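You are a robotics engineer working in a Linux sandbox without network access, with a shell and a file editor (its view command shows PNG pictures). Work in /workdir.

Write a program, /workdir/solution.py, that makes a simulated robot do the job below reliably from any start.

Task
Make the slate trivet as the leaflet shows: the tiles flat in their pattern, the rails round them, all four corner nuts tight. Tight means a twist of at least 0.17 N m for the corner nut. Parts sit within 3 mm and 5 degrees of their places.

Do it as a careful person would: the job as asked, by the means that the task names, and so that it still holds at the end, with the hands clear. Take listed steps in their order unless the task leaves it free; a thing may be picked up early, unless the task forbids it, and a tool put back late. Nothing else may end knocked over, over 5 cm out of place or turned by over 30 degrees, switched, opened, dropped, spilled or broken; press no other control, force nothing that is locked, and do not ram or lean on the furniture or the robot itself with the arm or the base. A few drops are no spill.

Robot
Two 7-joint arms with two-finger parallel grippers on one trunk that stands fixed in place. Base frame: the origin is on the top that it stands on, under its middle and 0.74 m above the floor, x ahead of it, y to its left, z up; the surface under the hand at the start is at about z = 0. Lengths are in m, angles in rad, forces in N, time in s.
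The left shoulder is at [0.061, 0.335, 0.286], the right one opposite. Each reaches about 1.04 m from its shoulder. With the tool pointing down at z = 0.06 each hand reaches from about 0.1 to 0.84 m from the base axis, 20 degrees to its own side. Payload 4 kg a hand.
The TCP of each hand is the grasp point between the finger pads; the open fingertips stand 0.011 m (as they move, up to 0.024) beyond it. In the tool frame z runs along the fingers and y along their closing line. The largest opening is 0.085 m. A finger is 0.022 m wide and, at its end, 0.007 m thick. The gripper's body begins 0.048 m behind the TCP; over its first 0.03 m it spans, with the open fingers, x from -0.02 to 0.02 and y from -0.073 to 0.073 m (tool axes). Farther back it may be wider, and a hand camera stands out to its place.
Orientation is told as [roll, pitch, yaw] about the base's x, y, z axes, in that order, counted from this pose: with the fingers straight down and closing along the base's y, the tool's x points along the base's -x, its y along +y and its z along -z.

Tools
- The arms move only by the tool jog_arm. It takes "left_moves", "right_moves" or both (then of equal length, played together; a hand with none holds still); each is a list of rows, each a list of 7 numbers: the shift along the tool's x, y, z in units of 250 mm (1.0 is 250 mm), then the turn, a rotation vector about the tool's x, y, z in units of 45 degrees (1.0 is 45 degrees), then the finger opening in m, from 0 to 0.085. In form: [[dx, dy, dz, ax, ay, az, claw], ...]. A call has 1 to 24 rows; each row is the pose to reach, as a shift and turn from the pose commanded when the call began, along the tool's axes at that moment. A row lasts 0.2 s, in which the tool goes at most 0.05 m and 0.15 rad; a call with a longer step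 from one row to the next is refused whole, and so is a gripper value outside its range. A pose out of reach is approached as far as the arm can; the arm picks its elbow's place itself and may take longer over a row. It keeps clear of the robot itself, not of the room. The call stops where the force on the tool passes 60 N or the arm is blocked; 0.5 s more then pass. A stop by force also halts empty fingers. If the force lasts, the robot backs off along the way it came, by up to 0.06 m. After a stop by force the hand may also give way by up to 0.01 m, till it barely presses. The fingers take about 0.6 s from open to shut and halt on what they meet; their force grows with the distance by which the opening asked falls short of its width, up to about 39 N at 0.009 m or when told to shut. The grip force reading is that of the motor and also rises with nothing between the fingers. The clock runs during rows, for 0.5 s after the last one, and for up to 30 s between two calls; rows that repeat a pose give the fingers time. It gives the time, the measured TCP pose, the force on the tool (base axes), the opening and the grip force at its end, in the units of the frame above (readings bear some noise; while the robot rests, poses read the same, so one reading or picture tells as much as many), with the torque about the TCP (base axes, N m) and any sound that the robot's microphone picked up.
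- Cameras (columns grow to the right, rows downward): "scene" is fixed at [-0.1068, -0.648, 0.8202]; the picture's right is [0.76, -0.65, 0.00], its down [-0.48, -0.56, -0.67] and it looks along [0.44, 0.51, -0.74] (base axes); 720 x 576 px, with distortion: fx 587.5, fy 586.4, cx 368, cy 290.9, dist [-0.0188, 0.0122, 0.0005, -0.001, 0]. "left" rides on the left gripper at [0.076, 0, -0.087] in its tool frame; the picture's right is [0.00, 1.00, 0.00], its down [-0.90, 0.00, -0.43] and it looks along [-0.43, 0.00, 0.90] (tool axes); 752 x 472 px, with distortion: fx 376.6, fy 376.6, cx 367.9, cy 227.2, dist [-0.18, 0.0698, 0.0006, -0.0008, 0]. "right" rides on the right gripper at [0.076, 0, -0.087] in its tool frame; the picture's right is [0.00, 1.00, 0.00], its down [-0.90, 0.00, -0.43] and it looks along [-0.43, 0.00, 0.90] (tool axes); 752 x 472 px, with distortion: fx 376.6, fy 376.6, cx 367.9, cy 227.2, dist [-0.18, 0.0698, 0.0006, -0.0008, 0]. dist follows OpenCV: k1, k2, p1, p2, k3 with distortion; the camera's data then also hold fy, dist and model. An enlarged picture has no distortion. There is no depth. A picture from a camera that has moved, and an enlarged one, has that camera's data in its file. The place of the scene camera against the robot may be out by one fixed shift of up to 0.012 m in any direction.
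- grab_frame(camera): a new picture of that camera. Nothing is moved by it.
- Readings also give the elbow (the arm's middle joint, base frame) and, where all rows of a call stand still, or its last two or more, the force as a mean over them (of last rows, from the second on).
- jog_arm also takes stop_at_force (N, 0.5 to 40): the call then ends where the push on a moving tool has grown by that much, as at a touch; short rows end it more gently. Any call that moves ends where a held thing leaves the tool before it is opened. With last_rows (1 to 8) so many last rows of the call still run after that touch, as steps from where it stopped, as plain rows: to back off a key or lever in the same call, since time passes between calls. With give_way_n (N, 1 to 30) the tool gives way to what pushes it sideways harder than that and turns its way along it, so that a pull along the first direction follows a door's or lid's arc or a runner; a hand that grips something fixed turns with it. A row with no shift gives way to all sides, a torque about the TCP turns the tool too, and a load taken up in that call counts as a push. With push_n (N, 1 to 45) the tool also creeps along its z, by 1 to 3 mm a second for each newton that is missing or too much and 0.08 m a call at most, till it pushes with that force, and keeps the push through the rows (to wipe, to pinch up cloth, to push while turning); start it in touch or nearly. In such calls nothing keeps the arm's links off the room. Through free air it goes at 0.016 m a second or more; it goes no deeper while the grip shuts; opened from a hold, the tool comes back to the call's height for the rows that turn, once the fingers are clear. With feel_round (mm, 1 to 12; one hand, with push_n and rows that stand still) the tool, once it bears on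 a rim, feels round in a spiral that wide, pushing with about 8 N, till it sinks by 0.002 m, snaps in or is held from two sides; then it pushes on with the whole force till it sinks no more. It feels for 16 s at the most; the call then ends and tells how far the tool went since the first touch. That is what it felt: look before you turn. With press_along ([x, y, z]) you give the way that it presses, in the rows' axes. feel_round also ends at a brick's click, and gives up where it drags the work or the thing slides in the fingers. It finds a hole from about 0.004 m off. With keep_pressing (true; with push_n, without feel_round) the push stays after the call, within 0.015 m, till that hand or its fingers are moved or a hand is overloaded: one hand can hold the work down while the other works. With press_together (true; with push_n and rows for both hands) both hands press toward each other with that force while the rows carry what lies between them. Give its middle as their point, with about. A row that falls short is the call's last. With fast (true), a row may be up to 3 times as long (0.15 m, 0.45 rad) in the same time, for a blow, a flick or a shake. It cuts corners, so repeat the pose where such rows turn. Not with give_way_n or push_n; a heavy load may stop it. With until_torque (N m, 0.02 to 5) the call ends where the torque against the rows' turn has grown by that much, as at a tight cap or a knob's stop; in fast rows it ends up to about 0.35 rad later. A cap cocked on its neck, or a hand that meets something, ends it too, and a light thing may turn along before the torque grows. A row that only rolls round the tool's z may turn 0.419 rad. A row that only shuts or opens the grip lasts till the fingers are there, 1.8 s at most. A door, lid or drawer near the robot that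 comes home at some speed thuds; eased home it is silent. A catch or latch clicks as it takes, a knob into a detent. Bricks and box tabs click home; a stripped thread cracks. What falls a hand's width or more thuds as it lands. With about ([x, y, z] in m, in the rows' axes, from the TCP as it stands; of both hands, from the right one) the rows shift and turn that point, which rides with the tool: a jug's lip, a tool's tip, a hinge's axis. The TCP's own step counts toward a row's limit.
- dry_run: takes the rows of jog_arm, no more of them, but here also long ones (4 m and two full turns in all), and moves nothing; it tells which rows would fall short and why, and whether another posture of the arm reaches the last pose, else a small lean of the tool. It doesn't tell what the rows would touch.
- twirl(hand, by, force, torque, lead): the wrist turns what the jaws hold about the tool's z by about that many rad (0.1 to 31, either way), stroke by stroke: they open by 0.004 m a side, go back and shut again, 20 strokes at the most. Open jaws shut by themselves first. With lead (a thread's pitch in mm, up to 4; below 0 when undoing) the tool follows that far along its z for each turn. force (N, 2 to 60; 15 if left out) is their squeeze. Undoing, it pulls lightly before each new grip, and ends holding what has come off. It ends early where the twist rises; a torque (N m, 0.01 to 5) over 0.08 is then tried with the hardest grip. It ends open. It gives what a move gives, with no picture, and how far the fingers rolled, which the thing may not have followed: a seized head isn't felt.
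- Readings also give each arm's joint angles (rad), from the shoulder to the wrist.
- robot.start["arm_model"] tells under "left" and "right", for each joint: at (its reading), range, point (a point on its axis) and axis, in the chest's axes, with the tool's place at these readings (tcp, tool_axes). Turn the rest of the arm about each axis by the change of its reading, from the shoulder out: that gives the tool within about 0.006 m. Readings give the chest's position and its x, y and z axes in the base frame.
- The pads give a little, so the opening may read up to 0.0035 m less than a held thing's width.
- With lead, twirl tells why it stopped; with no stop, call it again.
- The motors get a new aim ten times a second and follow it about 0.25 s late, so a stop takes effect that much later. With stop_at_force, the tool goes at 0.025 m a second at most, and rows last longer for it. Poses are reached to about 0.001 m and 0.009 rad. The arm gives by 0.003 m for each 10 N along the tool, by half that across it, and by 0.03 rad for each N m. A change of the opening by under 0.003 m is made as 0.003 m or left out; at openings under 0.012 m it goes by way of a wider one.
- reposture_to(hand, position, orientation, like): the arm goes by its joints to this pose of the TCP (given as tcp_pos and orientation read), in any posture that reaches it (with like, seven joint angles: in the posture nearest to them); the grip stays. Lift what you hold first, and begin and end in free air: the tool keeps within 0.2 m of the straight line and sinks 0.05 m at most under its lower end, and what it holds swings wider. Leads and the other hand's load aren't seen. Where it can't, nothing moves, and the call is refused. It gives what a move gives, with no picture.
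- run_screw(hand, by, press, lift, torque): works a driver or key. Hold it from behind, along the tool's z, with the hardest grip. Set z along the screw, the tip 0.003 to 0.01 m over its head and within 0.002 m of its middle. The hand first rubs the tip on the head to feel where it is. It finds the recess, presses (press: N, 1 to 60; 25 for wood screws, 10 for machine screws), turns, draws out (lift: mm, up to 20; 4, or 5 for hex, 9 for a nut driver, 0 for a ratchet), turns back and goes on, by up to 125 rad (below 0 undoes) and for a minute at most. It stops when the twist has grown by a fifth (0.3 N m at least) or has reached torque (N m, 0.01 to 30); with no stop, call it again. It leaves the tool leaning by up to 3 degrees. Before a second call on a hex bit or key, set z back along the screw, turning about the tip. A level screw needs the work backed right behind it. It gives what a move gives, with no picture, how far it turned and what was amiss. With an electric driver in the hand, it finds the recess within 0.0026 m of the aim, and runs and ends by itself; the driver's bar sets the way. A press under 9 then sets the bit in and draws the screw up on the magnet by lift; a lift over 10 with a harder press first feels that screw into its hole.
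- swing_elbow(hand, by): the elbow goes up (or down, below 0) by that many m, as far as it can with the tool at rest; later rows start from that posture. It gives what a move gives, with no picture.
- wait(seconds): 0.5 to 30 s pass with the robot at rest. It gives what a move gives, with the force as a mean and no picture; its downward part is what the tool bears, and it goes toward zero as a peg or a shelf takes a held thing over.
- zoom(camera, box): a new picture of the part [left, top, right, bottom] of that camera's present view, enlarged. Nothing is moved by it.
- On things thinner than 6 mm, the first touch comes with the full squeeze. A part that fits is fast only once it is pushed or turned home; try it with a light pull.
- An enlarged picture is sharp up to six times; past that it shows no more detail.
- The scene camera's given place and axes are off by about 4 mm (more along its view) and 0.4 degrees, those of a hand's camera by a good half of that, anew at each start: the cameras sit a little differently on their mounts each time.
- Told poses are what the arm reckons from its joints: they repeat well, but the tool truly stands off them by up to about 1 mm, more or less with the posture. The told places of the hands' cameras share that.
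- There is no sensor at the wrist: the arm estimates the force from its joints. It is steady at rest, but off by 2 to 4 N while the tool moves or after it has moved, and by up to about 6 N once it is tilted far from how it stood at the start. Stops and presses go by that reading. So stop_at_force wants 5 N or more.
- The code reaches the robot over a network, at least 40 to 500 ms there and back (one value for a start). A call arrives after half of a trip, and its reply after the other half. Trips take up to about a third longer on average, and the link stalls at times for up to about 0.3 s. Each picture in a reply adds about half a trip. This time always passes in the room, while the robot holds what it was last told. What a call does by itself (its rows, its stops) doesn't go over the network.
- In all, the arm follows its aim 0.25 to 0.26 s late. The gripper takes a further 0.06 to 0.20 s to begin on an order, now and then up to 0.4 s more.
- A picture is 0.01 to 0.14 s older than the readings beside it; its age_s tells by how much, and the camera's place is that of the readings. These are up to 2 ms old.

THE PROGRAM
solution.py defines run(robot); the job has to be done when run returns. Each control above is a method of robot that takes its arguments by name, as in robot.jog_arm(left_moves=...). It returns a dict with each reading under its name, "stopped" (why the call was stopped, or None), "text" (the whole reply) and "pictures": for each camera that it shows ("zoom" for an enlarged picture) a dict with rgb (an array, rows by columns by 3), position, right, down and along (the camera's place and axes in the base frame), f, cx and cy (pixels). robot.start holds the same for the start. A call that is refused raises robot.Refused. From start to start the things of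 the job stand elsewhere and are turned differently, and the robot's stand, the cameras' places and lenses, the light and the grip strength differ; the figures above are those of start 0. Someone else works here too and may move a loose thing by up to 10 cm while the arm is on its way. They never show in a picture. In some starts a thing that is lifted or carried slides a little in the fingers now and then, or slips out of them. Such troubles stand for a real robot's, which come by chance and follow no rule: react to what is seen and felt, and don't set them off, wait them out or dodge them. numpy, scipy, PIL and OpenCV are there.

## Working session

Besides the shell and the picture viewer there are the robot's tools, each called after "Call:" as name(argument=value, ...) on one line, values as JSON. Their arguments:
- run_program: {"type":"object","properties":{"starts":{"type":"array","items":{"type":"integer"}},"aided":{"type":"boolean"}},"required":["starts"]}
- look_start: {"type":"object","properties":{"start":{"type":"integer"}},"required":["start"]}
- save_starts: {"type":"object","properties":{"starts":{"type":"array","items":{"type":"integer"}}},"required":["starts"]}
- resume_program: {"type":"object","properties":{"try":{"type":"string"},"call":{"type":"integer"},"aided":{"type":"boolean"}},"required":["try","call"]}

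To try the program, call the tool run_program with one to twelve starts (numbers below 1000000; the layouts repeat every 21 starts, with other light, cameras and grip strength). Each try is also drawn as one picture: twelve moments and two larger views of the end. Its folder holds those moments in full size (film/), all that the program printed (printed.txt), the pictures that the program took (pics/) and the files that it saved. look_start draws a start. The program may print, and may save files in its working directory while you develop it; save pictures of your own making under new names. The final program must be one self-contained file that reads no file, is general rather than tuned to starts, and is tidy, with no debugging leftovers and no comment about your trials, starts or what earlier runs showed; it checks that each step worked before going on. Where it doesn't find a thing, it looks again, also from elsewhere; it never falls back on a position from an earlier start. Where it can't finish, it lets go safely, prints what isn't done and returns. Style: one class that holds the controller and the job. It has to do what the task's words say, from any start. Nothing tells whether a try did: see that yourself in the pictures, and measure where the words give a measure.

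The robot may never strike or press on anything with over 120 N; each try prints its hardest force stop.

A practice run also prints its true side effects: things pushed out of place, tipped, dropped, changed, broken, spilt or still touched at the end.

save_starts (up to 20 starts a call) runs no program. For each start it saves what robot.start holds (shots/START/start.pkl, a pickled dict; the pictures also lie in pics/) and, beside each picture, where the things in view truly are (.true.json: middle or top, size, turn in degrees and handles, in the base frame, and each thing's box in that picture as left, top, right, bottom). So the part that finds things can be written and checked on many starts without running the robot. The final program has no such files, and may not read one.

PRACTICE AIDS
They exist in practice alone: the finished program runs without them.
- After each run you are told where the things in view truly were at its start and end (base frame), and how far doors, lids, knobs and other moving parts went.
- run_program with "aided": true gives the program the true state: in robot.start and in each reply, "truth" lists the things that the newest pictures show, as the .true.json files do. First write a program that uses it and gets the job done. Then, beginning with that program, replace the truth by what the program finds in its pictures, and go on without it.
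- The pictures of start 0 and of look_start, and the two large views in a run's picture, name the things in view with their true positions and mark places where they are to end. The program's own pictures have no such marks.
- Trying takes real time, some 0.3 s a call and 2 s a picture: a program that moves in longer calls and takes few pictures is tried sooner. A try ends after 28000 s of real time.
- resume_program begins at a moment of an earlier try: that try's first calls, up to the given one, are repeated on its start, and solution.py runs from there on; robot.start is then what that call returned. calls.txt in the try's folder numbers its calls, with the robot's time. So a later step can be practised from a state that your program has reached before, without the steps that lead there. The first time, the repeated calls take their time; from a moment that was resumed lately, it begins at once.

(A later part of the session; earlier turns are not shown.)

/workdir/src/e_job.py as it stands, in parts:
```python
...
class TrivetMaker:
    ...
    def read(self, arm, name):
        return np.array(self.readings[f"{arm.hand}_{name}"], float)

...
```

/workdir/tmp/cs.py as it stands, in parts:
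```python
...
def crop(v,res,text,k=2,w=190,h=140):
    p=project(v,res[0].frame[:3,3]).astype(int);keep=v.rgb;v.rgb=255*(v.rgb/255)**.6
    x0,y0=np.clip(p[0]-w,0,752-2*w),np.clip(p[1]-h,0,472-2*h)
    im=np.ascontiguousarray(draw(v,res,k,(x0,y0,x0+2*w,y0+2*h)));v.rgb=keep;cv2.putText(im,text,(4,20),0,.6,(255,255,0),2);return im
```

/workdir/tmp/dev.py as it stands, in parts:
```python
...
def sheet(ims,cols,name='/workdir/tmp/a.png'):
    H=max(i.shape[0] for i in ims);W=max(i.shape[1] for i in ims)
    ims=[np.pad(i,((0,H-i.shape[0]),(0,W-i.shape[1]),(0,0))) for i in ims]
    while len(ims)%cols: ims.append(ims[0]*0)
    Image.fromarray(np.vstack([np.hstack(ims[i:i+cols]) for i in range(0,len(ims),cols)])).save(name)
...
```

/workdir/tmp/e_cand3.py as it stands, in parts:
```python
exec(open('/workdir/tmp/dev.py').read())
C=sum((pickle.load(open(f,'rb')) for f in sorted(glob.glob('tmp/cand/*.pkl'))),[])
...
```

Call:
run_program(starts=[36,26,32,34,39,41], aided=true)

```text
start 36: the program ran to its end; ended at 1769 s after 695 calls; force stops 0; side effects: none; picture: runs/026_start36/film.png
truly, at the start (base frame, m): trivet board middle [0.444, -0.088, 0.025], turned 180.0 degrees; long rail middle [0.492, 0.145, 0.008], turned -175.0 degrees; short rail middle [0.638, -0.054, 0.008], turned -90.0 degrees; long rail middle [0.463, 0.066, 0.008], turned 172.0 degrees; short rail middle [0.268, -0.053, 0.008], turned -86.0 degrees; orange square tile middle [0.741, 0.032, 0.006], turned -148.0 degrees; orange square tile middle [0.252, 0.094, 0.006], turned 89.0 degrees; green square tile middle [0.147, -0.324, 0.006], turned -87.0 degrees; green square tile middle [0.779, 0.164, 0.006], turned -27.0 degrees; beige corner tile middle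 [0.748, -0.259, 0.006], turned -15.0 degrees; beige corner tile middle [0.102, 0.007, 0.006], turned -84.0 degrees; beige corner tile middle [0.167, -0.106, 0.006], turned 128.0 degrees; beige corner tile middle [0.943, 0.005, 0.006], turned 8.0 degrees; black end tile middle [0.388, 0.25, 0.006], turned 75.0 degrees; grey end tile middle [0.85, -0.106, 0.006], turned 24.0 degrees; grey end tile middle [0.717, -0.119, 0.006], turned -138.0 degrees
truly, at the end (base frame, m): trivet board middle [0.444, -0.088, 0.025], turned 180.0 degrees; long rail middle [0.444, -0.172, 0.028], turned 180.0 degrees; short rail middle [0.57, -0.09, 0.028], turned -91.0 degrees; long rail middle [0.445, -0.005, 0.028], turned 180.0 degrees; short rail middle [0.32, -0.087, 0.028], turned -90.0 degrees; orange square tile middle [0.444, -0.124, 0.026], turned -135.0 degrees; orange square tile middle [0.444, -0.053, 0.026], turned 45.0 degrees; green square tile middle [0.409, -0.089, 0.026], turned -46.0 degrees; green square tile middle [0.479, -0.089, 0.026], turned -45.0 degrees; beige corner tile middle [0.48, -0.127, 0.026], turned 89.0 degrees; beige corner tile middle [0.406, -0.126, 0.026], turned 0.0 degrees; beige corner tile middle [0.481, -0.051, 0.026], turned 180.0 degrees; beige corner tile middle [0.406, -0.052, 0.026], turned -90.0 degrees; black end tile middle [0.534, -0.054, 0.026], turned -1.0 degrees; grey end tile middle [0.354, -0.054, 0.026], turned 0.0 degrees; grey end tile middle [0.534, -0.124, 0.026], turned 180.0 degrees
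  128.1 s  [51] long rail laid, 1.7 mm and 0.0 degrees off
  163.3 s  [76] long rail laid, 1.8 mm and 0.1 degrees off
  192.6 s  [95] orange tile laid, 0.4 mm and 0.1 degrees off
  225.9 s  [119] orange tile laid, 0.4 mm and 0.2 degrees off
  265.5 s  [143] green tile laid, 0.3 mm and 0.0 degrees off
  315.0 s  [171] green tile laid, 0.5 mm and 0.3 degrees off
  351.9 s  [196] beige tile laid, 0.5 mm and 0.3 degrees off
  351.9 s  [196] the right hand has no clear way
  400.8 s  [222] beige tile laid, 1.1 mm and 0.0 degrees off
  472.1 s  [266] beige tile laid, 1.2 mm and 0.3 degrees off
  514.8 s  [292] beige tile laid, 0.7 mm and 0.1 degrees off
  566.0 s  [328] black tile laid, 1.6 mm and 0.0 degrees off
  607.6 s  [353] black tile laid, 0.7 mm and 0.1 degrees off
  642.4 s  [375] grey tile laid, 0.5 mm and 0.3 degrees off
  688.6 s  [403] grey tile laid, 0.8 mm and 0.6 degrees off
  723.1 s  [426] short rail laid, 1.4 mm and 0.4 degrees off
  725.3 s  [428] the beige tile needs a closer look
  728.4 s  [430] beige tile laid, 0.7 mm and 0.1 degrees off
  750.4 s  [447] short rail laid, 0.4 mm and 0.3 degrees off
  791.7 s  [466] nut laid, 0.5 mm and 0.0 degrees off
 1029.0 s  [515] nut tight
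 1047.8 s  [528] nut laid, 0.7 mm and 0.0 degrees off
 1265.6 s  [568] nut tight
 1292.1 s  [588] nut laid, 0.3 mm and 0.0 degrees off
 1504.2 s  [627] nut tight
 1539.8 s  [648] nut laid, 0.3 mm and 0.0 degrees off
 1760.6 s  [691] nut tight
 1768.5 s  [695] the trivet is finished

start 26: the program ran to its end; ended at 1694 s after 753 calls; force stops 0; side effects: none; picture: runs/026_start26/film.png
truly, at the start (base frame, m): trivet board middle [0.49, -0.049, 0.025], turned 175.0 degrees; long rail middle [0.541, 0.229, 0.008], turned -8.0 degrees; short rail middle [0.999, -0.02, 0.008], turned 97.0 degrees; long rail middle [0.577, 0.139, 0.008], turned -5.0 degrees; short rail middle [0.273, -0.06, 0.008], turned -80.0 degrees; orange square tile middle [0.931, -0.168, 0.006], turned -172.0 degrees; green square tile middle [0.286, 0.23, 0.006], turned 118.0 degrees; green square tile middle [0.699, 0.051, 0.006], turned 174.0 degrees; beige corner tile middle [0.695, -0.115, 0.006], turned -113.0 degrees; beige corner tile middle [0.152, 0.07, 0.006], turned 18.0 degrees; beige corner tile middle [0.038, 0.108, 0.006], turned 42.0 degrees; beige corner tile middle [0.768, 0.309, 0.006], turned 10.0 degrees; black end tile middle [0.25, 0.142, 0.006], turned -137.0 degrees; grey end tile middle [0.772, 0.097, 0.006], turned -163.0 degrees; grey end tile middle [0.836, -0.06, 0.006], turned -32.0 degrees; black end tile middle [0.204, -0.228, 0.006], turned -105.0 degrees
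truly, at the end (base frame, m): trivet board middle [0.489, -0.049, 0.025], turned 175.0 degrees; long rail middle [0.481, -0.132, 0.028], turned -6.0 degrees; short rail middle [0.614, -0.062, 0.028], turned 84.0 degrees; long rail middle [0.497, 0.034, 0.028], turned -5.0 degrees; short rail middle [0.364, -0.037, 0.028], turned -95.0 degrees; orange square tile middle [0.486, -0.084, 0.026], turned -140.0 degrees; orange square tile middle [0.493, -0.015, 0.026], turned 130.0 degrees; green square tile middle [0.455, -0.046, 0.026], turned 40.0 degrees; green square tile middle [0.525, -0.053, 0.026], turned 130.0 degrees; beige corner tile middle [0.457, -0.009, 0.026], turned -95.0 degrees; beige corner tile middle [0.449, -0.083, 0.026], turned -5.0 degrees; beige corner tile middle [0.53, -0.016, 0.026], turned 175.0 degrees; beige corner tile middle [0.523, -0.09, 0.026], turned 84.0 degrees; black end tile middle [0.582, -0.023, 0.026], turned 175.0 degrees; grey end tile middle [0.575, -0.093, 0.026], turned 175.0 degrees; grey end tile middle [0.404, -0.006, 0.026], turned -5.0 degrees
  119.5 s  [43] the fingers met something on the way down to the long rail
  124.5 s  [48] the long rail isn't where it was
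  160.7 s  [71] long rail laid, 0.9 mm and 0.1 degrees off
  187.4 s  [94] long rail laid, 1.4 mm and 0.2 degrees off
  207.4 s  [115] orange tile laid, 0.5 mm and 0.0 degrees off
  259.4 s  [156] orange tile laid, 0.4 mm and 0.2 degrees off
  284.4 s  [179] green tile laid, 0.7 mm and 0.1 degrees off
  312.2 s  [200] green tile laid, 0.5 mm and 0.0 degrees off
  337.2 s  [222] beige tile laid, 0.6 mm and 0.0 degrees off
  361.6 s  [246] beige tile laid, 0.5 mm and 0.1 degrees off
  392.2 s  [269] beige tile laid, 0.3 mm and 0.3 degrees off
  450.4 s  [303] beige tile laid, 0.4 mm and 0.1 degrees off
  475.8 s  [323] black tile laid, 0.7 mm and 0.2 degrees off
  522.4 s  [358] black tile laid, 0.6 mm and 0.0 degrees off
  547.5 s  [377] grey tile laid, 0.6 mm and 0.0 degrees off
  578.5 s  [397] grey tile laid, 0.8 mm and 0.1 degrees off
  613.8 s  [428] short rail laid, 1.8 mm and 0.1 degrees off
  722.6 s  [496] short rail laid, 1.1 mm and 0.0 degrees off
  734.8 s  [509] nut laid, 0.9 mm and 0.0 degrees off
  952.3 s  [551] nut tight
  983.5 s  [574] nut laid, 1.2 mm and 0.0 degrees off
 1187.9 s  [613] nut tight
 1209.2 s  [630] nut laid, 1.2 mm and 0.0 degrees off
 1425.0 s  [674] nut tight
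 1474.4 s  [709] nut laid, 0.3 mm and 0.0 degrees off
 1689.5 s  [749] nut tight
 1694.5 s  [753] the trivet is finished

start 32: the program ran to its end; ended at 1820 s after 811 calls; force stops 0; side effects: none; picture: runs/026_start32/film.png
truly, at the start (base frame, m): trivet board middle [0.436, -0.131, 0.025], turned -42.0 degrees; long rail middle [0.244, -0.32, 0.008], turned -46.0 degrees; short rail middle [0.316, 0.0, 0.008], turned 45.0 degrees; long rail middle [0.346, -0.241, 0.008], turned -47.0 degrees; short rail middle [0.583, -0.261, 0.008], turned 35.0 degrees; orange square tile middle [0.008, -0.111, 0.006], turned -10.0 degrees; orange square tile middle [0.569, -0.456, 0.006], turned 170.0 degrees; green square tile middle [0.466, -0.466, 0.006], turned -59.0 degrees; green square tile middle [0.138, 0.185, 0.006], turned -101.0 degrees; beige corner tile middle [0.26, 0.088, 0.006], turned -69.0 degrees; beige corner tile middle [0.659, -0.566, 0.006], turned 87.0 degrees; beige corner tile middle [0.649, -0.34, 0.006], turned 31.0 degrees; beige corner tile middle [0.297, 0.317, 0.006], turned -16.0 degrees; black end tile middle [0.435, -0.568, 0.006], turned 129.0 degrees; grey end tile middle [0.151, -0.049, 0.006], turned 43.0 degrees; grey end tile middle [0.43, 0.245, 0.006], turned -118.0 degrees
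truly, at the end (base frame, m): trivet board middle [0.435, -0.131, 0.025], turned -43.0 degrees; long rail middle [0.492, -0.07, 0.028], turned -43.0 degrees; short rail middle [0.345, -0.046, 0.028], turned 47.0 degrees; long rail middle [0.379, -0.192, 0.028], turned -43.0 degrees; short rail middle [0.527, -0.216, 0.028], turned 47.0 degrees; orange square tile middle [0.459, -0.105, 0.026], turned 2.0 degrees; orange square tile middle [0.412, -0.156, 0.026], turned -178.0 degrees; green square tile middle [0.461, -0.155, 0.026], turned 2.0 degrees; green square tile middle [0.41, -0.108, 0.026], turned -88.0 degrees; beige corner tile middle [0.434, -0.078, 0.026], turned -133.0 degrees; beige corner tile middle [0.488, -0.129, 0.026], turned 137.0 degrees; beige corner tile middle [0.437, -0.184, 0.026], turned 47.0 degrees; beige corner tile middle [0.383, -0.133, 0.026], turned -43.0 degrees; black end tile middle [0.525, -0.166, 0.026], turned 137.0 degrees; grey end tile middle [0.393, -0.045, 0.026], turned 137.0 degrees; grey end tile middle [0.477, -0.218, 0.026], turned 137.0 degrees
  144.7 s  [64] long rail laid, 1.3 mm and 0.0 degrees off
  177.4 s  [89] long rail laid, 1.5 mm and 0.2 degrees off
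  214.6 s  [118] orange tile laid, 1.0 mm and 0.6 degrees off
  249.7 s  [140] orange tile laid, 0.5 mm and 0.1 degrees off
  282.5 s  [164] green tile laid, 0.5 mm and 0.2 degrees off
  314.0 s  [186] green tile laid, 0.7 mm and 0.3 degrees off
  349.1 s  [215] beige tile laid, 0.7 mm and 0.2 degrees off
  375.2 s  [235] beige tile laid, 1.0 mm and 0.2 degrees off
  375.2 s  [235] the right hand has no clear way
  415.6 s  [264] beige tile laid, 0.3 mm and 0.3 degrees off
  415.6 s  [264] the right hand has no clear way
  430.8 s  [272] it found no way there; nothing moved
  432.6 s  [274] it found no way there; nothing moved
  619.5 s  [418] beige tile laid, 1.0 mm and 0.1 degrees off
  647.9 s  [437] black tile laid, 0.9 mm and 0.0 degrees off
  699.0 s  [472] black tile laid, 0.9 mm and 0.2 degrees off
  737.1 s  [494] grey tile laid, 0.8 mm and 0.0 degrees off
  770.0 s  [515] grey tile laid, 1.1 mm and 0.3 degrees off
  813.9 s  [545] short rail laid, 1.4 mm and 0.7 degrees off
  841.5 s  [569] short rail laid, 1.5 mm and 0.1 degrees off
  864.8 s  [588] nut laid, 0.6 mm and 0.0 degrees off
 1071.8 s  [626] nut tight
 1094.8 s  [643] nut laid, 1.3 mm and 0.0 degrees off
 1320.0 s  [683] nut tight
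 1344.9 s  [699] nut laid, 1.0 mm and 0.0 degrees off
 1561.0 s  [739] nut tight
 1606.0 s  [769] nut laid, 0.6 mm and 0.0 degrees off
 1814.9 s  [808] nut tight
 1820.1 s  [811] the trivet is finished

start 34: the program ran to its end; ended at 490 s after 310 calls; force stops 0; side effects: none; picture: runs/026_start34/film.png
truly, at the start (base frame, m): trivet board middle [0.454, -0.126, 0.025], turned -53.0 degrees; long rail middle [0.267, -0.309, 0.008], turned -21.0 degrees; short rail middle [0.296, 0.014, 0.008], turned 50.0 degrees; long rail middle [0.366, -0.261, 0.008], turned -45.0 degrees; short rail middle [0.641, -0.217, 0.008], turned 45.0 degrees; orange square tile middle [0.066, -0.073, 0.006], turned -43.0 degrees; orange square tile middle [0.393, -0.435, 0.006], turned -142.0 degrees; green square tile middle [0.6, -0.367, 0.006], turned -69.0 degrees; green square tile middle [0.205, 0.032, 0.006], turned -158.0 degrees; beige corner tile middle [0.326, 0.166, 0.006], turned -10.0 degrees; beige corner tile middle [0.687, -0.541, 0.006], turned -77.0 degrees; beige corner tile middle [0.663, -0.424, 0.006], turned -54.0 degrees; beige corner tile middle [0.214, 0.277, 0.006], turned -40.0 degrees; black end tile middle [0.721, -0.246, 0.006], turned -123.0 degrees; grey end tile middle [0.18, -0.095, 0.006], turned 32.0 degrees; grey end tile middle [0.065, 0.228, 0.006], turned -48.0 degrees
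truly, at the end (base frame, m): trivet board middle [0.454, -0.125, 0.025], turned -53.0 degrees; long rail middle [0.52, -0.075, 0.028], turned -54.0 degrees; short rail middle [0.296, 0.014, 0.008], turned 50.0 degrees; long rail middle [0.387, -0.175, 0.028], turned -53.0 degrees; short rail middle [0.641, -0.217, 0.008], turned 45.0 degrees; orange square tile middle [0.481, -0.104, 0.026], turned -8.0 degrees; orange square tile middle [0.426, -0.145, 0.026], turned -98.0 degrees; green square tile middle [0.476, -0.153, 0.026], turned -8.0 degrees; green square tile middle [0.433, -0.096, 0.026], turned -98.0 degrees; beige corner tile middle [0.461, -0.072, 0.026], turned -143.0 degrees; beige corner tile middle [0.448, -0.177, 0.026], turned 37.0 degrees; beige corner tile middle [0.402, -0.118, 0.026], turned -53.0 degrees; beige corner tile middle [0.306, 0.119, 0.006], turned -111.0 degrees; black end tile middle [0.721, -0.246, 0.006], turned -123.0 degrees; grey end tile middle [0.18, -0.095, 0.006], turned 32.0 degrees; black end tile middle [0.833, -0.351, 0.006], turned -177.0 degrees
   91.2 s  [34] the right hand has no clear way
  139.0 s  [64] long rail laid, 0.8 mm and 0.4 degrees off
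  162.8 s  [86] long rail laid, 1.0 mm and 0.4 degrees off
  188.2 s  [108] orange tile laid, 1.0 mm and 0.1 degrees off
  220.3 s  [131] orange tile laid, 0.3 mm and 0.0 degrees off
  245.5 s  [156] green tile laid, 1.0 mm and 0.0 degrees off
  275.0 s  [177] green tile laid, 1.0 mm and 0.8 degrees off
  299.2 s  [196] beige tile laid, 1.0 mm and 0.3 degrees off
  334.6 s  [227] beige tile laid, 0.4 mm and 0.2 degrees off
  365.2 s  [252] beige tile laid, 0.7 mm and 0.2 degrees off
  365.2 s  [252] the right hand has no clear way
  366.9 s  [253] the right hand has no clear way
  368.1 s  [254] the right hand has no clear way
  382.5 s  [261] the right hand has no clear way
  389.6 s  [263] the right hand has no clear way
  390.8 s  [264] the right hand has no clear way
  394.8 s  [265] the right hand has no clear way
  412.8 s  [280] the right hand has no clear way
  416.4 s  [282] the right hand has no clear way
  424.4 s  [283] the right hand has no clear way
  433.0 s  [284] the right hand has no clear way
  458.4 s  [299] the right hand has no clear way
  467.0 s  [301] the right hand has no clear way
  467.0 s  [301] giving up: too much has gone wrong with this step
  490.0 s  [310] not done: beige tile, black tile, black tile, grey tile, grey tile, short rail, short rail, nut, nut, nut, nut

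start 39: the program ran to its end; ended at 2105 s after 778 calls; force stops 0; side effects: none; picture: runs/026_start39/film.png
truly, at the start (base frame, m): trivet board middle [0.496, -0.135, 0.025], turned -41.0 degrees; long rail middle [0.304, -0.265, 0.008], turned -46.0 degrees; short rail middle [0.259, 0.004, 0.008], turned -45.0 degrees; long rail middle [0.223, -0.312, 0.008], turned 149.0 degrees; short rail middle [0.834, -0.179, 0.008], turned 148.0 degrees; orange square tile middle [0.17, -0.103, 0.006], turned -36.0 degrees; orange square tile middle [0.521, -0.528, 0.006], turned -62.0 degrees; green square tile middle [0.822, -0.467, 0.006], turned 170.0 degrees; green square tile middle [0.276, -0.132, 0.006], turned 146.0 degrees; beige corner tile middle [0.349, 0.05, 0.006], turned 116.0 degrees; beige corner tile middle [0.729, -0.509, 0.006], turned -34.0 degrees; beige corner tile middle [0.579, -0.339, 0.006], turned -155.0 degrees; beige corner tile middle [0.128, 0.153, 0.006], turned 30.0 degrees; black end tile middle [0.525, -0.404, 0.006], turned -121.0 degrees; grey end tile middle [0.067, -0.163, 0.006], turned -2.0 degrees; black end tile middle [0.727, -0.335, 0.006], turned -149.0 degrees
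truly, at the end (base frame, m): trivet board middle [0.496, -0.135, 0.025], turned -41.0 degrees; long rail middle [0.441, -0.198, 0.028], turned -41.0 degrees; short rail middle [0.401, -0.053, 0.028], turned -131.0 degrees; long rail middle [0.552, -0.072, 0.028], turned 139.0 degrees; short rail middle [0.591, -0.217, 0.028], turned -131.0 degrees; orange square tile middle [0.52, -0.109, 0.026], turned -86.0 degrees; orange square tile middle [0.473, -0.161, 0.026], turned 4.0 degrees; green square tile middle [0.522, -0.157, 0.026], turned -176.0 degrees; green square tile middle [0.47, -0.112, 0.026], turned 94.0 degrees; beige corner tile middle [0.549, -0.131, 0.026], turned 139.0 degrees; beige corner tile middle [0.444, -0.139, 0.026], turned -41.0 degrees; beige corner tile middle [0.493, -0.082, 0.026], turned -131.0 degrees; beige corner tile middle [0.501, -0.187, 0.026], turned 49.0 degrees; black end tile middle [0.587, -0.167, 0.026], turned -40.0 degrees; grey end tile middle [0.452, -0.05, 0.026], turned 139.0 degrees; grey end tile middle [0.541, -0.221, 0.026], turned -40.0 degrees
  148.1 s  [64] long rail laid, 1.4 mm and 0.0 degrees off
  176.9 s  [82] long rail laid, 0.8 mm and 0.1 degrees off
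  208.6 s  [104] orange tile laid, 0.5 mm and 0.2 degrees off
  245.5 s  [133] orange tile laid, 1.0 mm and 0.2 degrees off
  274.4 s  [154] green tile laid, 0.6 mm and 0.0 degrees off
  307.8 s  [176] green tile laid, 1.1 mm and 0.3 degrees off
  336.2 s  [196] beige tile laid, 0.2 mm and 0.3 degrees off
  371.3 s  [222] beige tile laid, 0.3 mm and 0.1 degrees off
  403.0 s  [241] beige tile laid, 0.1 mm and 0.3 degrees off
  452.1 s  [273] beige tile laid, 0.4 mm and 0.3 degrees off
  481.6 s  [291] black tile laid, 1.1 mm and 0.7 degrees off
  539.6 s  [332] black tile laid, 1.8 mm and 0.2 degrees off
  559.9 s  [340] the grey tile slipped out of the left hand
  597.3 s  [365] grey tile laid, 0.6 mm and 0.0 degrees off
  639.6 s  [391] grey tile laid, 0.6 mm and 0.6 degrees off
  673.9 s  [416] short rail laid, 1.5 mm and 0.4 degrees off
  676.2 s  [418] the orange tile needs a closer look
  679.2 s  [420] orange tile laid, 0.8 mm and 0.3 degrees off
  701.6 s  [434] the orange tile needs a closer look
  704.5 s  [436] orange tile laid, 0.8 mm and 0.2 degrees off
  718.5 s  [442] the short rail slipped out of the right hand
  733.1 s  [452] short rail laid, 1.1 mm and 0.1 degrees off
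  742.4 s  [458] the nut slipped out of the right hand
  780.9 s  [481] nut laid, 2.4 mm and 0.0 degrees off
 1062.8 s  [534] the nut isn't tight yet (-4.7 mm above the rail)
 1348.3 s  [587] nut as tight as the hardest grip gets it
 1371.0 s  [603] nut laid, 1.3 mm and 0.0 degrees off
 1601.1 s  [644] nut tight
 1626.2 s  [665] nut laid, 1.2 mm and 0.0 degrees off
 1837.4 s  [703] nut tight
 1881.3 s  [732] nut laid, 0.5 mm and 0.0 degrees off
 2094.8 s  [772] nut tight
 2098.4 s  [774] the orange tile needs a closer look
 2101.3 s  [776] orange tile laid, 0.8 mm and 0.5 degrees off
 2104.4 s  [778] the trivet is finished

start 41: the program ran to its end; ended at 1627 s after 724 calls; force stops 0; side effects: none; picture: runs/026_start41/film.png
truly, at the start (base frame, m): trivet board middle [0.435, -0.117, 0.025], turned -50.0 degrees; long rail middle [0.224, -0.247, 0.008], turned 134.0 degrees; short rail middle [0.3, 0.018, 0.008], turned 41.0 degrees; long rail middle [0.332, -0.221, 0.008], turned -42.0 degrees; short rail middle [0.546, -0.273, 0.008], turned 41.0 degrees; orange square tile middle [0.203, 0.024, 0.006], turned -62.0 degrees; orange square tile middle [0.328, -0.419, 0.006], turned 32.0 degrees; green square tile middle [0.48, -0.592, 0.006], turned -170.0 degrees; green square tile middle [0.101, -0.219, 0.006], turned -85.0 degrees; beige corner tile middle [0.314, 0.204, 0.006], turned -39.0 degrees; beige corner tile middle [0.83, -0.137, 0.006], turned 32.0 degrees; beige corner tile middle [0.606, -0.371, 0.006], turned 3.0 degrees; beige corner tile middle [0.133, 0.144, 0.006], turned -33.0 degrees; black end tile middle [0.707, -0.53, 0.006], turned 61.0 degrees; grey end tile middle [0.13, -0.066, 0.006], turned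 -171.0 degrees; grey end tile middle [0.083, 0.037, 0.006], turned 46.0 degrees
truly, at the end (base frame, m): trivet board middle [0.435, -0.117, 0.025], turned -50.0 degrees; long rail middle [0.5, -0.064, 0.028], turned 130.0 degrees; short rail middle [0.354, -0.021, 0.028], turned 40.0 degrees; long rail middle [0.371, -0.171, 0.028], turned -50.0 degrees; short rail middle [0.516, -0.212, 0.028], turned 40.0 degrees; orange square tile middle [0.462, -0.094, 0.026], turned -5.0 degrees; orange square tile middle [0.409, -0.14, 0.026], turned 85.0 degrees; green square tile middle [0.458, -0.144, 0.026], turned -95.0 degrees; green square tile middle [0.413, -0.09, 0.026], turned -95.0 degrees; beige corner tile middle [0.383, -0.113, 0.026], turned -50.0 degrees; beige corner tile middle [0.488, -0.121, 0.026], turned 130.0 degrees; beige corner tile middle [0.432, -0.169, 0.026], turned 40.0 degrees; beige corner tile middle [0.44, -0.064, 0.026], turned -140.0 degrees; black end tile middle [0.521, -0.163, 0.026], turned 130.0 degrees; grey end tile middle [0.404, -0.026, 0.026], turned -50.0 degrees; grey end tile middle [0.467, -0.208, 0.026], turned 130.0 degrees
  111.2 s  [52] long rail laid, 1.6 mm and 0.0 degrees off
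  147.2 s  [79] long rail laid, 1.0 mm and 0.0 degrees off
  178.3 s  [110] orange tile laid, 0.4 mm and 0.3 degrees off
  205.8 s  [132] orange tile laid, 0.2 mm and 0.0 degrees off
  239.1 s  [155] green tile laid, 0.9 mm and 0.4 degrees off
  275.6 s  [181] green tile laid, 0.6 mm and 0.3 degrees off
  310.9 s  [211] beige tile laid, 0.7 mm and 0.1 degrees off
  345.5 s  [234] beige tile laid, 0.4 mm and 0.2 degrees off
  375.0 s  [256] beige tile laid, 0.5 mm and 0.0 degrees off
  407.6 s  [278] beige tile laid, 0.7 mm and 0.4 degrees off
  441.8 s  [302] black tile laid, 0.2 mm and 0.1 degrees off
  469.9 s  [320] black tile laid, 1.2 mm and 0.2 degrees off
  494.5 s  [336] the grey tile stopped 5 mm above its place
  497.4 s  [340] there is no room to set the grey tile down
  523.9 s  [359] the grey tile stopped 6 mm above its place
  526.9 s  [363] there is no room to set the grey tile down
  568.7 s  [395] grey tile laid, 0.4 mm and 0.2 degrees off
  585.0 s  [402] the top of the grey tile isn't felt where it should be
  620.0 s  [428] grey tile laid, 0.3 mm and 0.2 degrees off
  662.3 s  [459] the short rail is hemmed in
  670.1 s  [465] short rail laid, 1.6 mm and 0.2 degrees off
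  689.3 s  [482] the short rail stopped 7 mm above its place
  703.2 s  [496] short rail laid, 1.3 mm and 0.2 degrees off
  719.1 s  [511] nut laid, 1.0 mm and 0.0 degrees off
  927.4 s  [551] nut tight
  949.1 s  [565] nut laid, 1.1 mm and 0.0 degrees off
 1155.4 s  [603] nut tight
 1174.6 s  [618] nut laid, 0.6 mm and 0.0 degrees off
 1381.2 s  [657] nut tight
 1390.8 s  [662] the right hand has no clear way
 1393.2 s  [664] the right hand has no clear way
 1394.5 s  [665] the right hand has no clear way
 1413.3 s  [681] nut laid, 0.6 mm and 0.0 degrees off
 1622.0 s  [721] nut tight
 1626.6 s  [724] the trivet is finished
```

```bash
cd /workdir; python tmp/rp.py 26_39 452 492 | cut -c1-220; python tmp/rp.py 26_39 528 542 | cut -c1-220; python tmp/rp.py 26_39 582 588 | cut -c1-220
```

```text
452 733.1 grab r 0  [580.4 -251.2 100.5 | 0.23 0.23 -107.60] op 0.0141 gf 0 F [-2.  -1.8 -0.5] Tz -0.10  ['502_right.png']
453 736.0 jog_ r 7  [336.0 -193.8 96.4 | 0.29 -0.11 -72.08] op 0.0541 gf 0 F [-0.5  0.4  0.3] Tz 0.01  
454 736.0 grab r 0  [336.0 -193.8 96.4 | 0.29 -0.11 -72.08] op 0.0541 gf 0 F [-0.5  0.4  0.3] Tz 0.01  ['504_right.png']
455 737.6 jog_ r 2  [335.9 -193.7 47.7 | -0.23 0.00 -72.19] op 0.0400 gf 0 F [ 0.5 -1.   0.2] Tz 0.03  
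456 739.4 jog_ r 5 {'stop_at_force': 8} [336.7 -193.8 25.9 | -0.23 0.00 -72.19] op 0.0400 gf 0 F [ 2.  -1.1 -0.7] Tz 0.06  
457 740.8 jog_ r 1  [336.7 -193.7 25.8 | -0.11 0.00 -72.19] op 0.0250 gf 23 F [ 2.1 -1.1 -0.6] Tz 0.07  
458 742.4 jog_ r 5  [344.3 -142.5 89.8 | -0.40 -0.17 -75.29] op 0.0000 gf 18 F [-0.8  0.3 -0.8] Tz -0.06 stopped in row 5 (right hand): the held thing left the tool; the commanded pose is now the measured one 
459 743.7 wait r 0 {'seconds': 0.5} [344.3 -142.4 89.8 | -0.34 0.00 -75.29] op 0.0000 gf 18 F [-0.3  0.4 -0.6] Tz -0.06  
460 744.9 jog_ r 1  [344.3 -142.4 89.7 | -0.34 0.00 -75.29] op 0.0080 gf 0 F [-0.4  0.3 -0.5] Tz -0.06  
461 746.0 jog_ r 2  [343.8 -141.9 140.5 | -0.23 0.00 -75.29] op 0.0080 gf 0 F [-0.9 -0.5 -2.4] Tz -0.06  
462 748.4 repo r 0  [392.0 -200.0 159.9 | 0.00 -0.11 -79.30] op 0.0080 gf 0 F [-1.5 -0.7 -0.5] Tz -0.07  
463 751.0 jog_ r 4  [405.4 -74.4 200.1 | 0.00 0.00 -75.00] op 0.0851 gf 0 F [-1.  -0.2 -2. ] Tz -0.02  
464 751.0 grab r 0  [405.4 -74.4 200.1 | 0.00 0.00 -75.00] op 0.0851 gf 0 F [-1.  -0.2 -2. ] Tz -0.02  ['514_right.png']
465 753.7 jog_ l 2  [104.9 50.4 369.0 | -0.52 0.11 54.89] op 0.0301 gf 0 F [-1.9 -0.2 -1.8] Tz -0.06  
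466 756.2 jog_ r 5  [231.5 -82.7 200.3 | 0.17 -0.29 -56.21] op 0.0851 gf 0 F [ 0.7 -0.8 -0.2] Tz -0.14  
467 756.2 grab r 0  [231.5 -82.7 200.3 | 0.17 -0.29 -56.21] op 0.0851 gf 0 F [ 0.7 -0.8 -0.2] Tz -0.14  ['517_right.png']
468 761.0 jog_ r 17  [370.8 -281.4 95.0 | -0.40 0.29 179.68] op 0.0541 gf 0 F [-0.3 -1.7 -1.1] Tz 0.00  
469 761.0 grab r 0  [370.8 -281.4 95.0 | -0.40 0.29 179.68] op 0.0541 gf 0 F [-0.3 -1.7 -1.1] Tz 0.00  ['520_right.png']
470 762.7 jog_ r 2  [375.2 -285.6 47.5 | -0.17 -0.11 179.91] op 0.0400 gf 0 F [-0.8 -1.3  0.5] Tz 0.01  
471 764.5 jog_ r 5 {'stop_at_force': 8} [374.9 -285.8 25.7 | -0.17 0.00 -179.98] op 0.0400 gf 0 F [ 1.7 -1.2 -1.4] Tz 0.04  
472 765.9 jog_ r 1  [375.0 -285.8 26.0 | -0.17 0.00 179.91] op 0.0243 gf 22 F [ 1.7 -0.3 -0.6] Tz 0.00  
473 767.9 jog_ r 6  [535.5 -279.7 89.6 | -0.11 -0.63 175.21] op 0.0243 gf 23 F [-0.4 -1.  -1.2] Tz 0.01  
474 767.9 grab r 0  [535.5 -279.7 89.6 | -0.11 -0.63 175.21] op 0.0243 gf 23 F [-0.4 -1.  -1.2] Tz 0.01  ['525_right.png']
475 769.6 jog_ r 1  [535.4 -278.3 81.7 | -0.11 -0.40 175.33] op 0.0243 gf 23 F [ 0.  -0.9  1.4] Tz 0.01  
476 769.6 grab r 0  [535.4 -278.3 81.7 | -0.11 -0.40 175.33] op 0.0243 gf 23 F [ 0.  -0.9  1.4] Tz 0.01  ['527_right.png']
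477 771.5 jog_ r 3 {'stop_at_force': 6} [534.9 -278.4 74.4 | -0.11 -0.40 175.33] op 0.0243 gf 23 F [ 1.1 -0.5  0. ] Tz -0.06 stopped in row 3 (right hand): the force on the tool changed by as much as was asked; the comma
478 778.0 jog_ r 2 {'push_n': 8, 'feel_round': 2} [535.9 -279.0 61.1 | 1.32 -1.78 175.10] op 0.0230 gf 23 F [ 1.  -2.7 -1.1] Tz -0.06 stopped in row 2 (right hand): it sank and bears again, or is held from two sides; the
479 779.7 jog_ r 1  [535.9 -279.0 61.1 | 1.32 -1.78 175.10] op 0.0304 gf 0 F [ 1.2 -2.2 -1.8] Tz -0.05  
480 780.9 jog_ r 2  [536.0 -279.7 131.7 | 1.32 -1.66 175.10] op 0.0304 gf 0 F [ 1.1 -1.6 -2.2] Tz -0.07  
481 780.9 grab r 0  [536.0 -279.7 131.7 | 1.32 -1.66 175.10] op 0.0304 gf 0 F [ 1.1 -1.6 -2.2] Tz -0.07  ['532_right.png']
482 785.5 jog_ r 16  [534.5 -278.8 103.2 | 0.17 -0.11 -70.36] op 0.0355 gf 0 F [-0.5 -0.1  0.4] Tz -0.09  
483 785.5 grab r 0  [534.5 -278.8 103.2 | 0.17 -0.11 -70.36] op 0.0355 gf 0 F [-0.5 -0.1  0.4] Tz -0.09  ['534_right.png']
484 787.0 jog_ r 1  [535.7 -279.4 83.1 | 0.00 -0.11 -70.70] op 0.0355 gf 0 F [ 0.3 -0.1 -1. ] Tz 0.07  
485 787.0 grab r 0  [535.7 -279.4 83.1 | 0.00 -0.11 -70.70] op 0.0355 gf 0 F [ 0.3 -0.1 -1. ] Tz 0.07  ['536_right.png']
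486 788.6 jog_ r 2  [535.9 -279.0 83.0 | 0.00 0.00 -70.70] op 0.0355 gf 0 F [ 0.5 -0.6 -1.8] Tz -0.08  
487 788.6 grab r 0  [535.9 -279.0 83.0 | 0.00 0.00 -70.70] op 0.0355 gf 0 F [ 0.5 -0.6 -1.8] Tz -0.08  ['538_right.png']
488 790.6 jog_ r 4 {'stop_at_force': 8} [535.7 -278.8 62.6 | 0.00 0.00 -70.70] op 0.0355 gf 0 F [ 0.9 -0.7 -0.4] Tz 0.00  
489 791.8 jog_ r 2  [535.7 -279.1 63.3 | 0.00 0.00 -70.70] op 0.0355 gf 0 F [ 0.8 -0.7 -0.2] Tz 0.01  
490 802.4 twir r 0 {'by': 4.0, 'torque': 0.19, 'force': 40, 'lead': 1.0} [534.3 -279.4 62.8 | -0.17 -0.11 60.10] op 0.0381 gf 0 F [ 0.9 -0.6 -0.8] Tz -0.07  
491 808.2 jog_ r 24  [535.5 -279.2 62.5 | 0.00 -0.23 -122.38] op 0.0349 gf 0 F [ 0.7 -2.  -2.2] Tz 0.03  
492 810.5 jog_ r 8  [535.5 -278.3 63.4 | 0.17 0.11 -70.59] op 0.0349 gf 0 F [ 1.5 -0.5 -2.5] Tz 0.02  
528 1032.6 jog_ r 8  [534.8 -279.5 63.5 | 0.00 -0.11 -70.53] op 0.0352 gf 0 F [ 0.3 -2.  -0.4] Tz 0.09  
529 1043.2 twir r 0 {'by': 4.0, 'torque': 0.19, 'force': 40, 'lead': 1.0} [534.5 -279.7 62.7 | -0.00 -0.11 60.28] op 0.0355 gf 0 F [-0.4 -2.7  0. ] Tz -0.06  
530 1048.8 jog_ r 24  [535.0 -279.5 62.7 | -0.17 0.23 -122.38] op 0.0355 gf 0 F [-0.9 -0.1 -1.5] Tz -0.09  
531 1051.2 jog_ r 8  [534.8 -278.9 63.4 | 0.06 0.06 -70.70] op 0.0355 gf 0 F [-0.7 -1.2 -1. ] Tz 0.01  
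532 1061.8 twir r 0 {'by': 4.0, 'torque': 0.19, 'force': 40, 'lead': 1.0} [534.4 -279.8 62.5 | 0.11 0.00 59.99] op 0.0355 gf 0 F [ 0.9 -0.4 -1.6] Tz -0.12  
533 1062.8 jog_ r 1  [534.8 -280.0 103.1 | 0.00 -0.11 59.99] op 0.0355 gf 0 F [ 0.5 -2.2 -0.6] Tz 0.00  
534 1062.8 grab r 0  [534.8 -280.0 103.1 | 0.00 -0.11 59.99] op 0.0355 gf 0 F [ 0.5 -2.2 -0.6] Tz 0.00  ['591_right.png']
535 1064.6 wait r 0 {'seconds': 0.5} [534.6 -280.1 102.3 | 0.11 0.00 59.99] op 0.0355 gf 0 F [ 0.5 -2.3 -2.4] Tz -0.03  
536 1070.2 jog_ r 24  [533.7 -279.3 101.6 | 0.00 -0.11 -122.38] op 0.0355 gf 0 F [-1.1 -2.2 -2.1] Tz -0.02  
537 1072.4 jog_ r 7  [534.8 -278.8 103.2 | 0.11 -0.23 -70.59] op 0.0355 gf 0 F [ 0.  -0.2 -2.2] Tz -0.09  
538 1072.4 grab r 0  [534.8 -278.8 103.2 | 0.11 -0.23 -70.59] op 0.0355 gf 0 F [ 0.  -0.2 -2.2] Tz -0.09  ['595_right.png']
539 1074.0 jog_ r 1  [535.5 -278.9 83.3 | -0.11 -0.11 -70.70] op 0.0355 gf 0 F [-1.3 -2.1 -1.2] Tz 0.03  
540 1074.0 grab r 0  [535.5 -278.9 83.3 | -0.11 -0.11 -70.70] op 0.0355 gf 0 F [-1.3 -2.1 -1.2] Tz 0.03  ['597_right.png']
541 1076.2 jog_ r 5 {'stop_at_force': 8} [535.1 -279.0 63.1 | -0.11 0.00 -70.82] op 0.0352 gf 0 F [-0.6 -0.7  0.7] Tz 0.08  
542 1077.4 jog_ r 2  [535.1 -278.9 63.1 | -0.11 -0.11 -70.82] op 0.0352 gf 0 F [-0.7 -0.7  0.6] Tz 0.09  
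582 1328.8 twir r 0 {'by': 4.0, 'torque': 0.19, 'force': 40, 'lead': 1.0} [533.7 -279.8 61.9 | 0.11 0.11 59.70] op 0.0355 gf 0 F [-1.1 -1.6 -0.5] Tz -0.01  
583 1334.4 jog_ r 24  [534.6 -280.1 63.2 | -0.11 0.17 -122.21] op 0.0355 gf 0 F [-2.8 -0.8 -1.7] Tz 0.02  
584 1336.8 jog_ r 8  [535.6 -279.5 63.2 | -0.11 0.00 -70.42] op 0.0355 gf 0 F [-2.2 -1.5 -1.2] Tz 0.00  
585 1347.3 twir r 0 {'by': 4.0, 'torque': 0.19, 'force': 40, 'lead': 1.0} [535.2 -278.5 62.2 | 0.11 0.00 60.28] op 0.0365 gf 0 F [-0.1  0.  -0.6] Tz -0.02  
586 1348.3 jog_ r 1  [536.0 -278.8 102.5 | -0.11 -0.11 60.28] op 0.0365 gf 0 F [-1.2 -0.7 -1.6] Tz -0.03  
587 1348.3 grab r 0  [536.0 -278.8 102.5 | -0.11 -0.11 60.28] op 0.0365 gf 0 F [-1.2 -0.7 -1.6] Tz -0.03  ['648_right.png']
588 1351.4 jog_ r 5  [611.9 -443.8 95.8 | -0.06 0.00 71.79] op 0.0544 gf 0 F [-1.6 -2.  -1.4] Tz 0.05  
```

View /workdir/runs/026_start39/film.png

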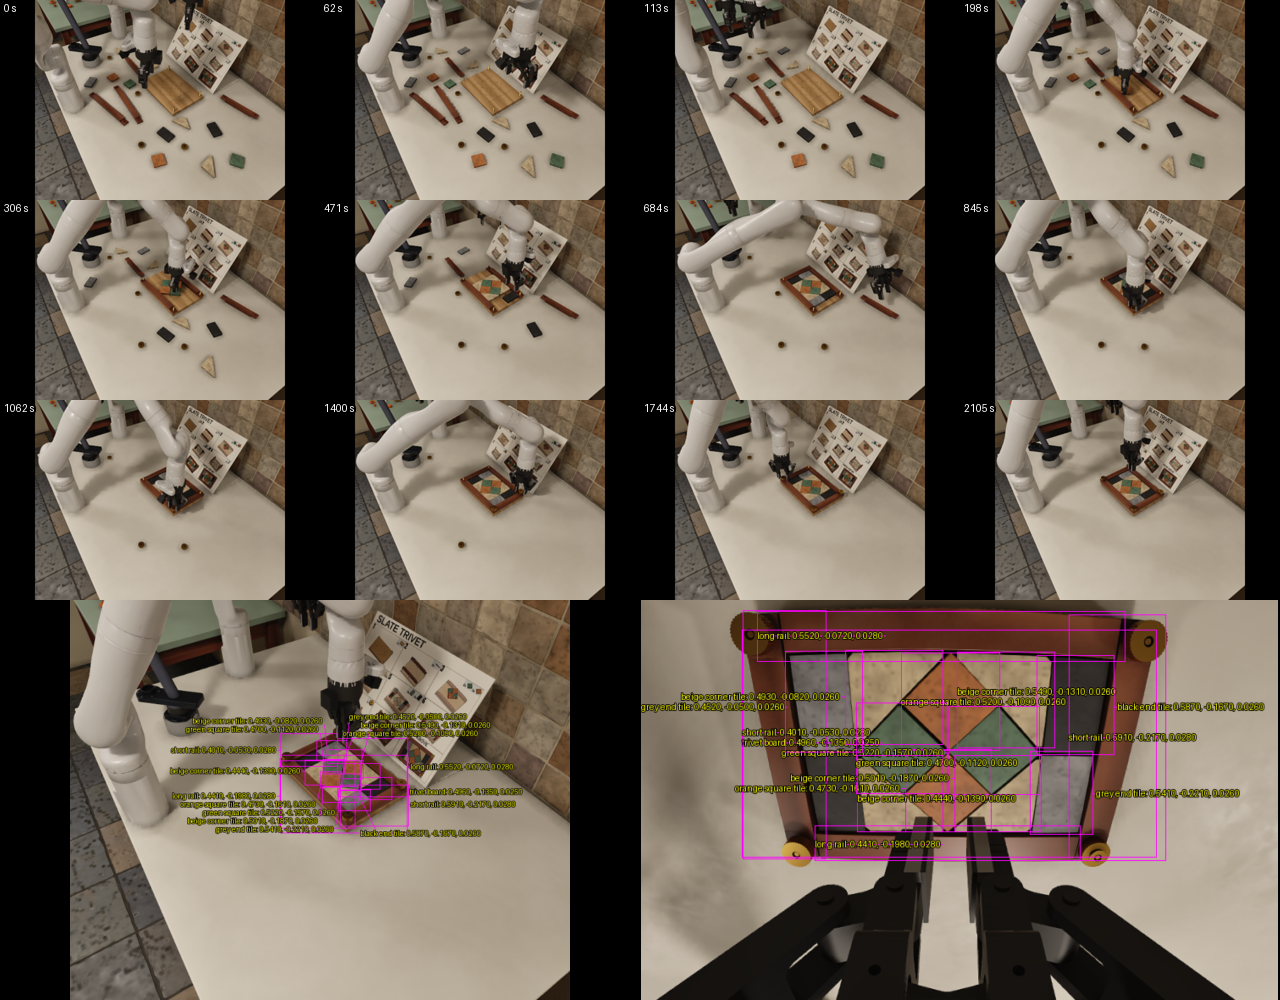

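```bash
cd /workdir && python - <<'E'
exec(open('/workdir/tmp/dev.py').read())
d='runs/026_start39/pics/'
ims=[]
for n,box in (('504_right',(280,120,470,280)),('520_right',(280,120,470,280)),('525_right',(280,220,470,380)),('532_right',(280,150,470,310)),('534_right',(280,130,470,290)),('648_right',(280,130,470,290))):
    im=np.array(Image.open(d+n+'.png').convert('RGB').crop(box).resize((570,480),Image.BICUBIC));im=np.ascontiguousarray((255*(im/255)**.7).astype('u1'));cv2.putText(im,n,(4,20),0,.6,(255,255,0),2);ims.append(im)
sheet(ims,3)
E
```

```text
(no output)
```

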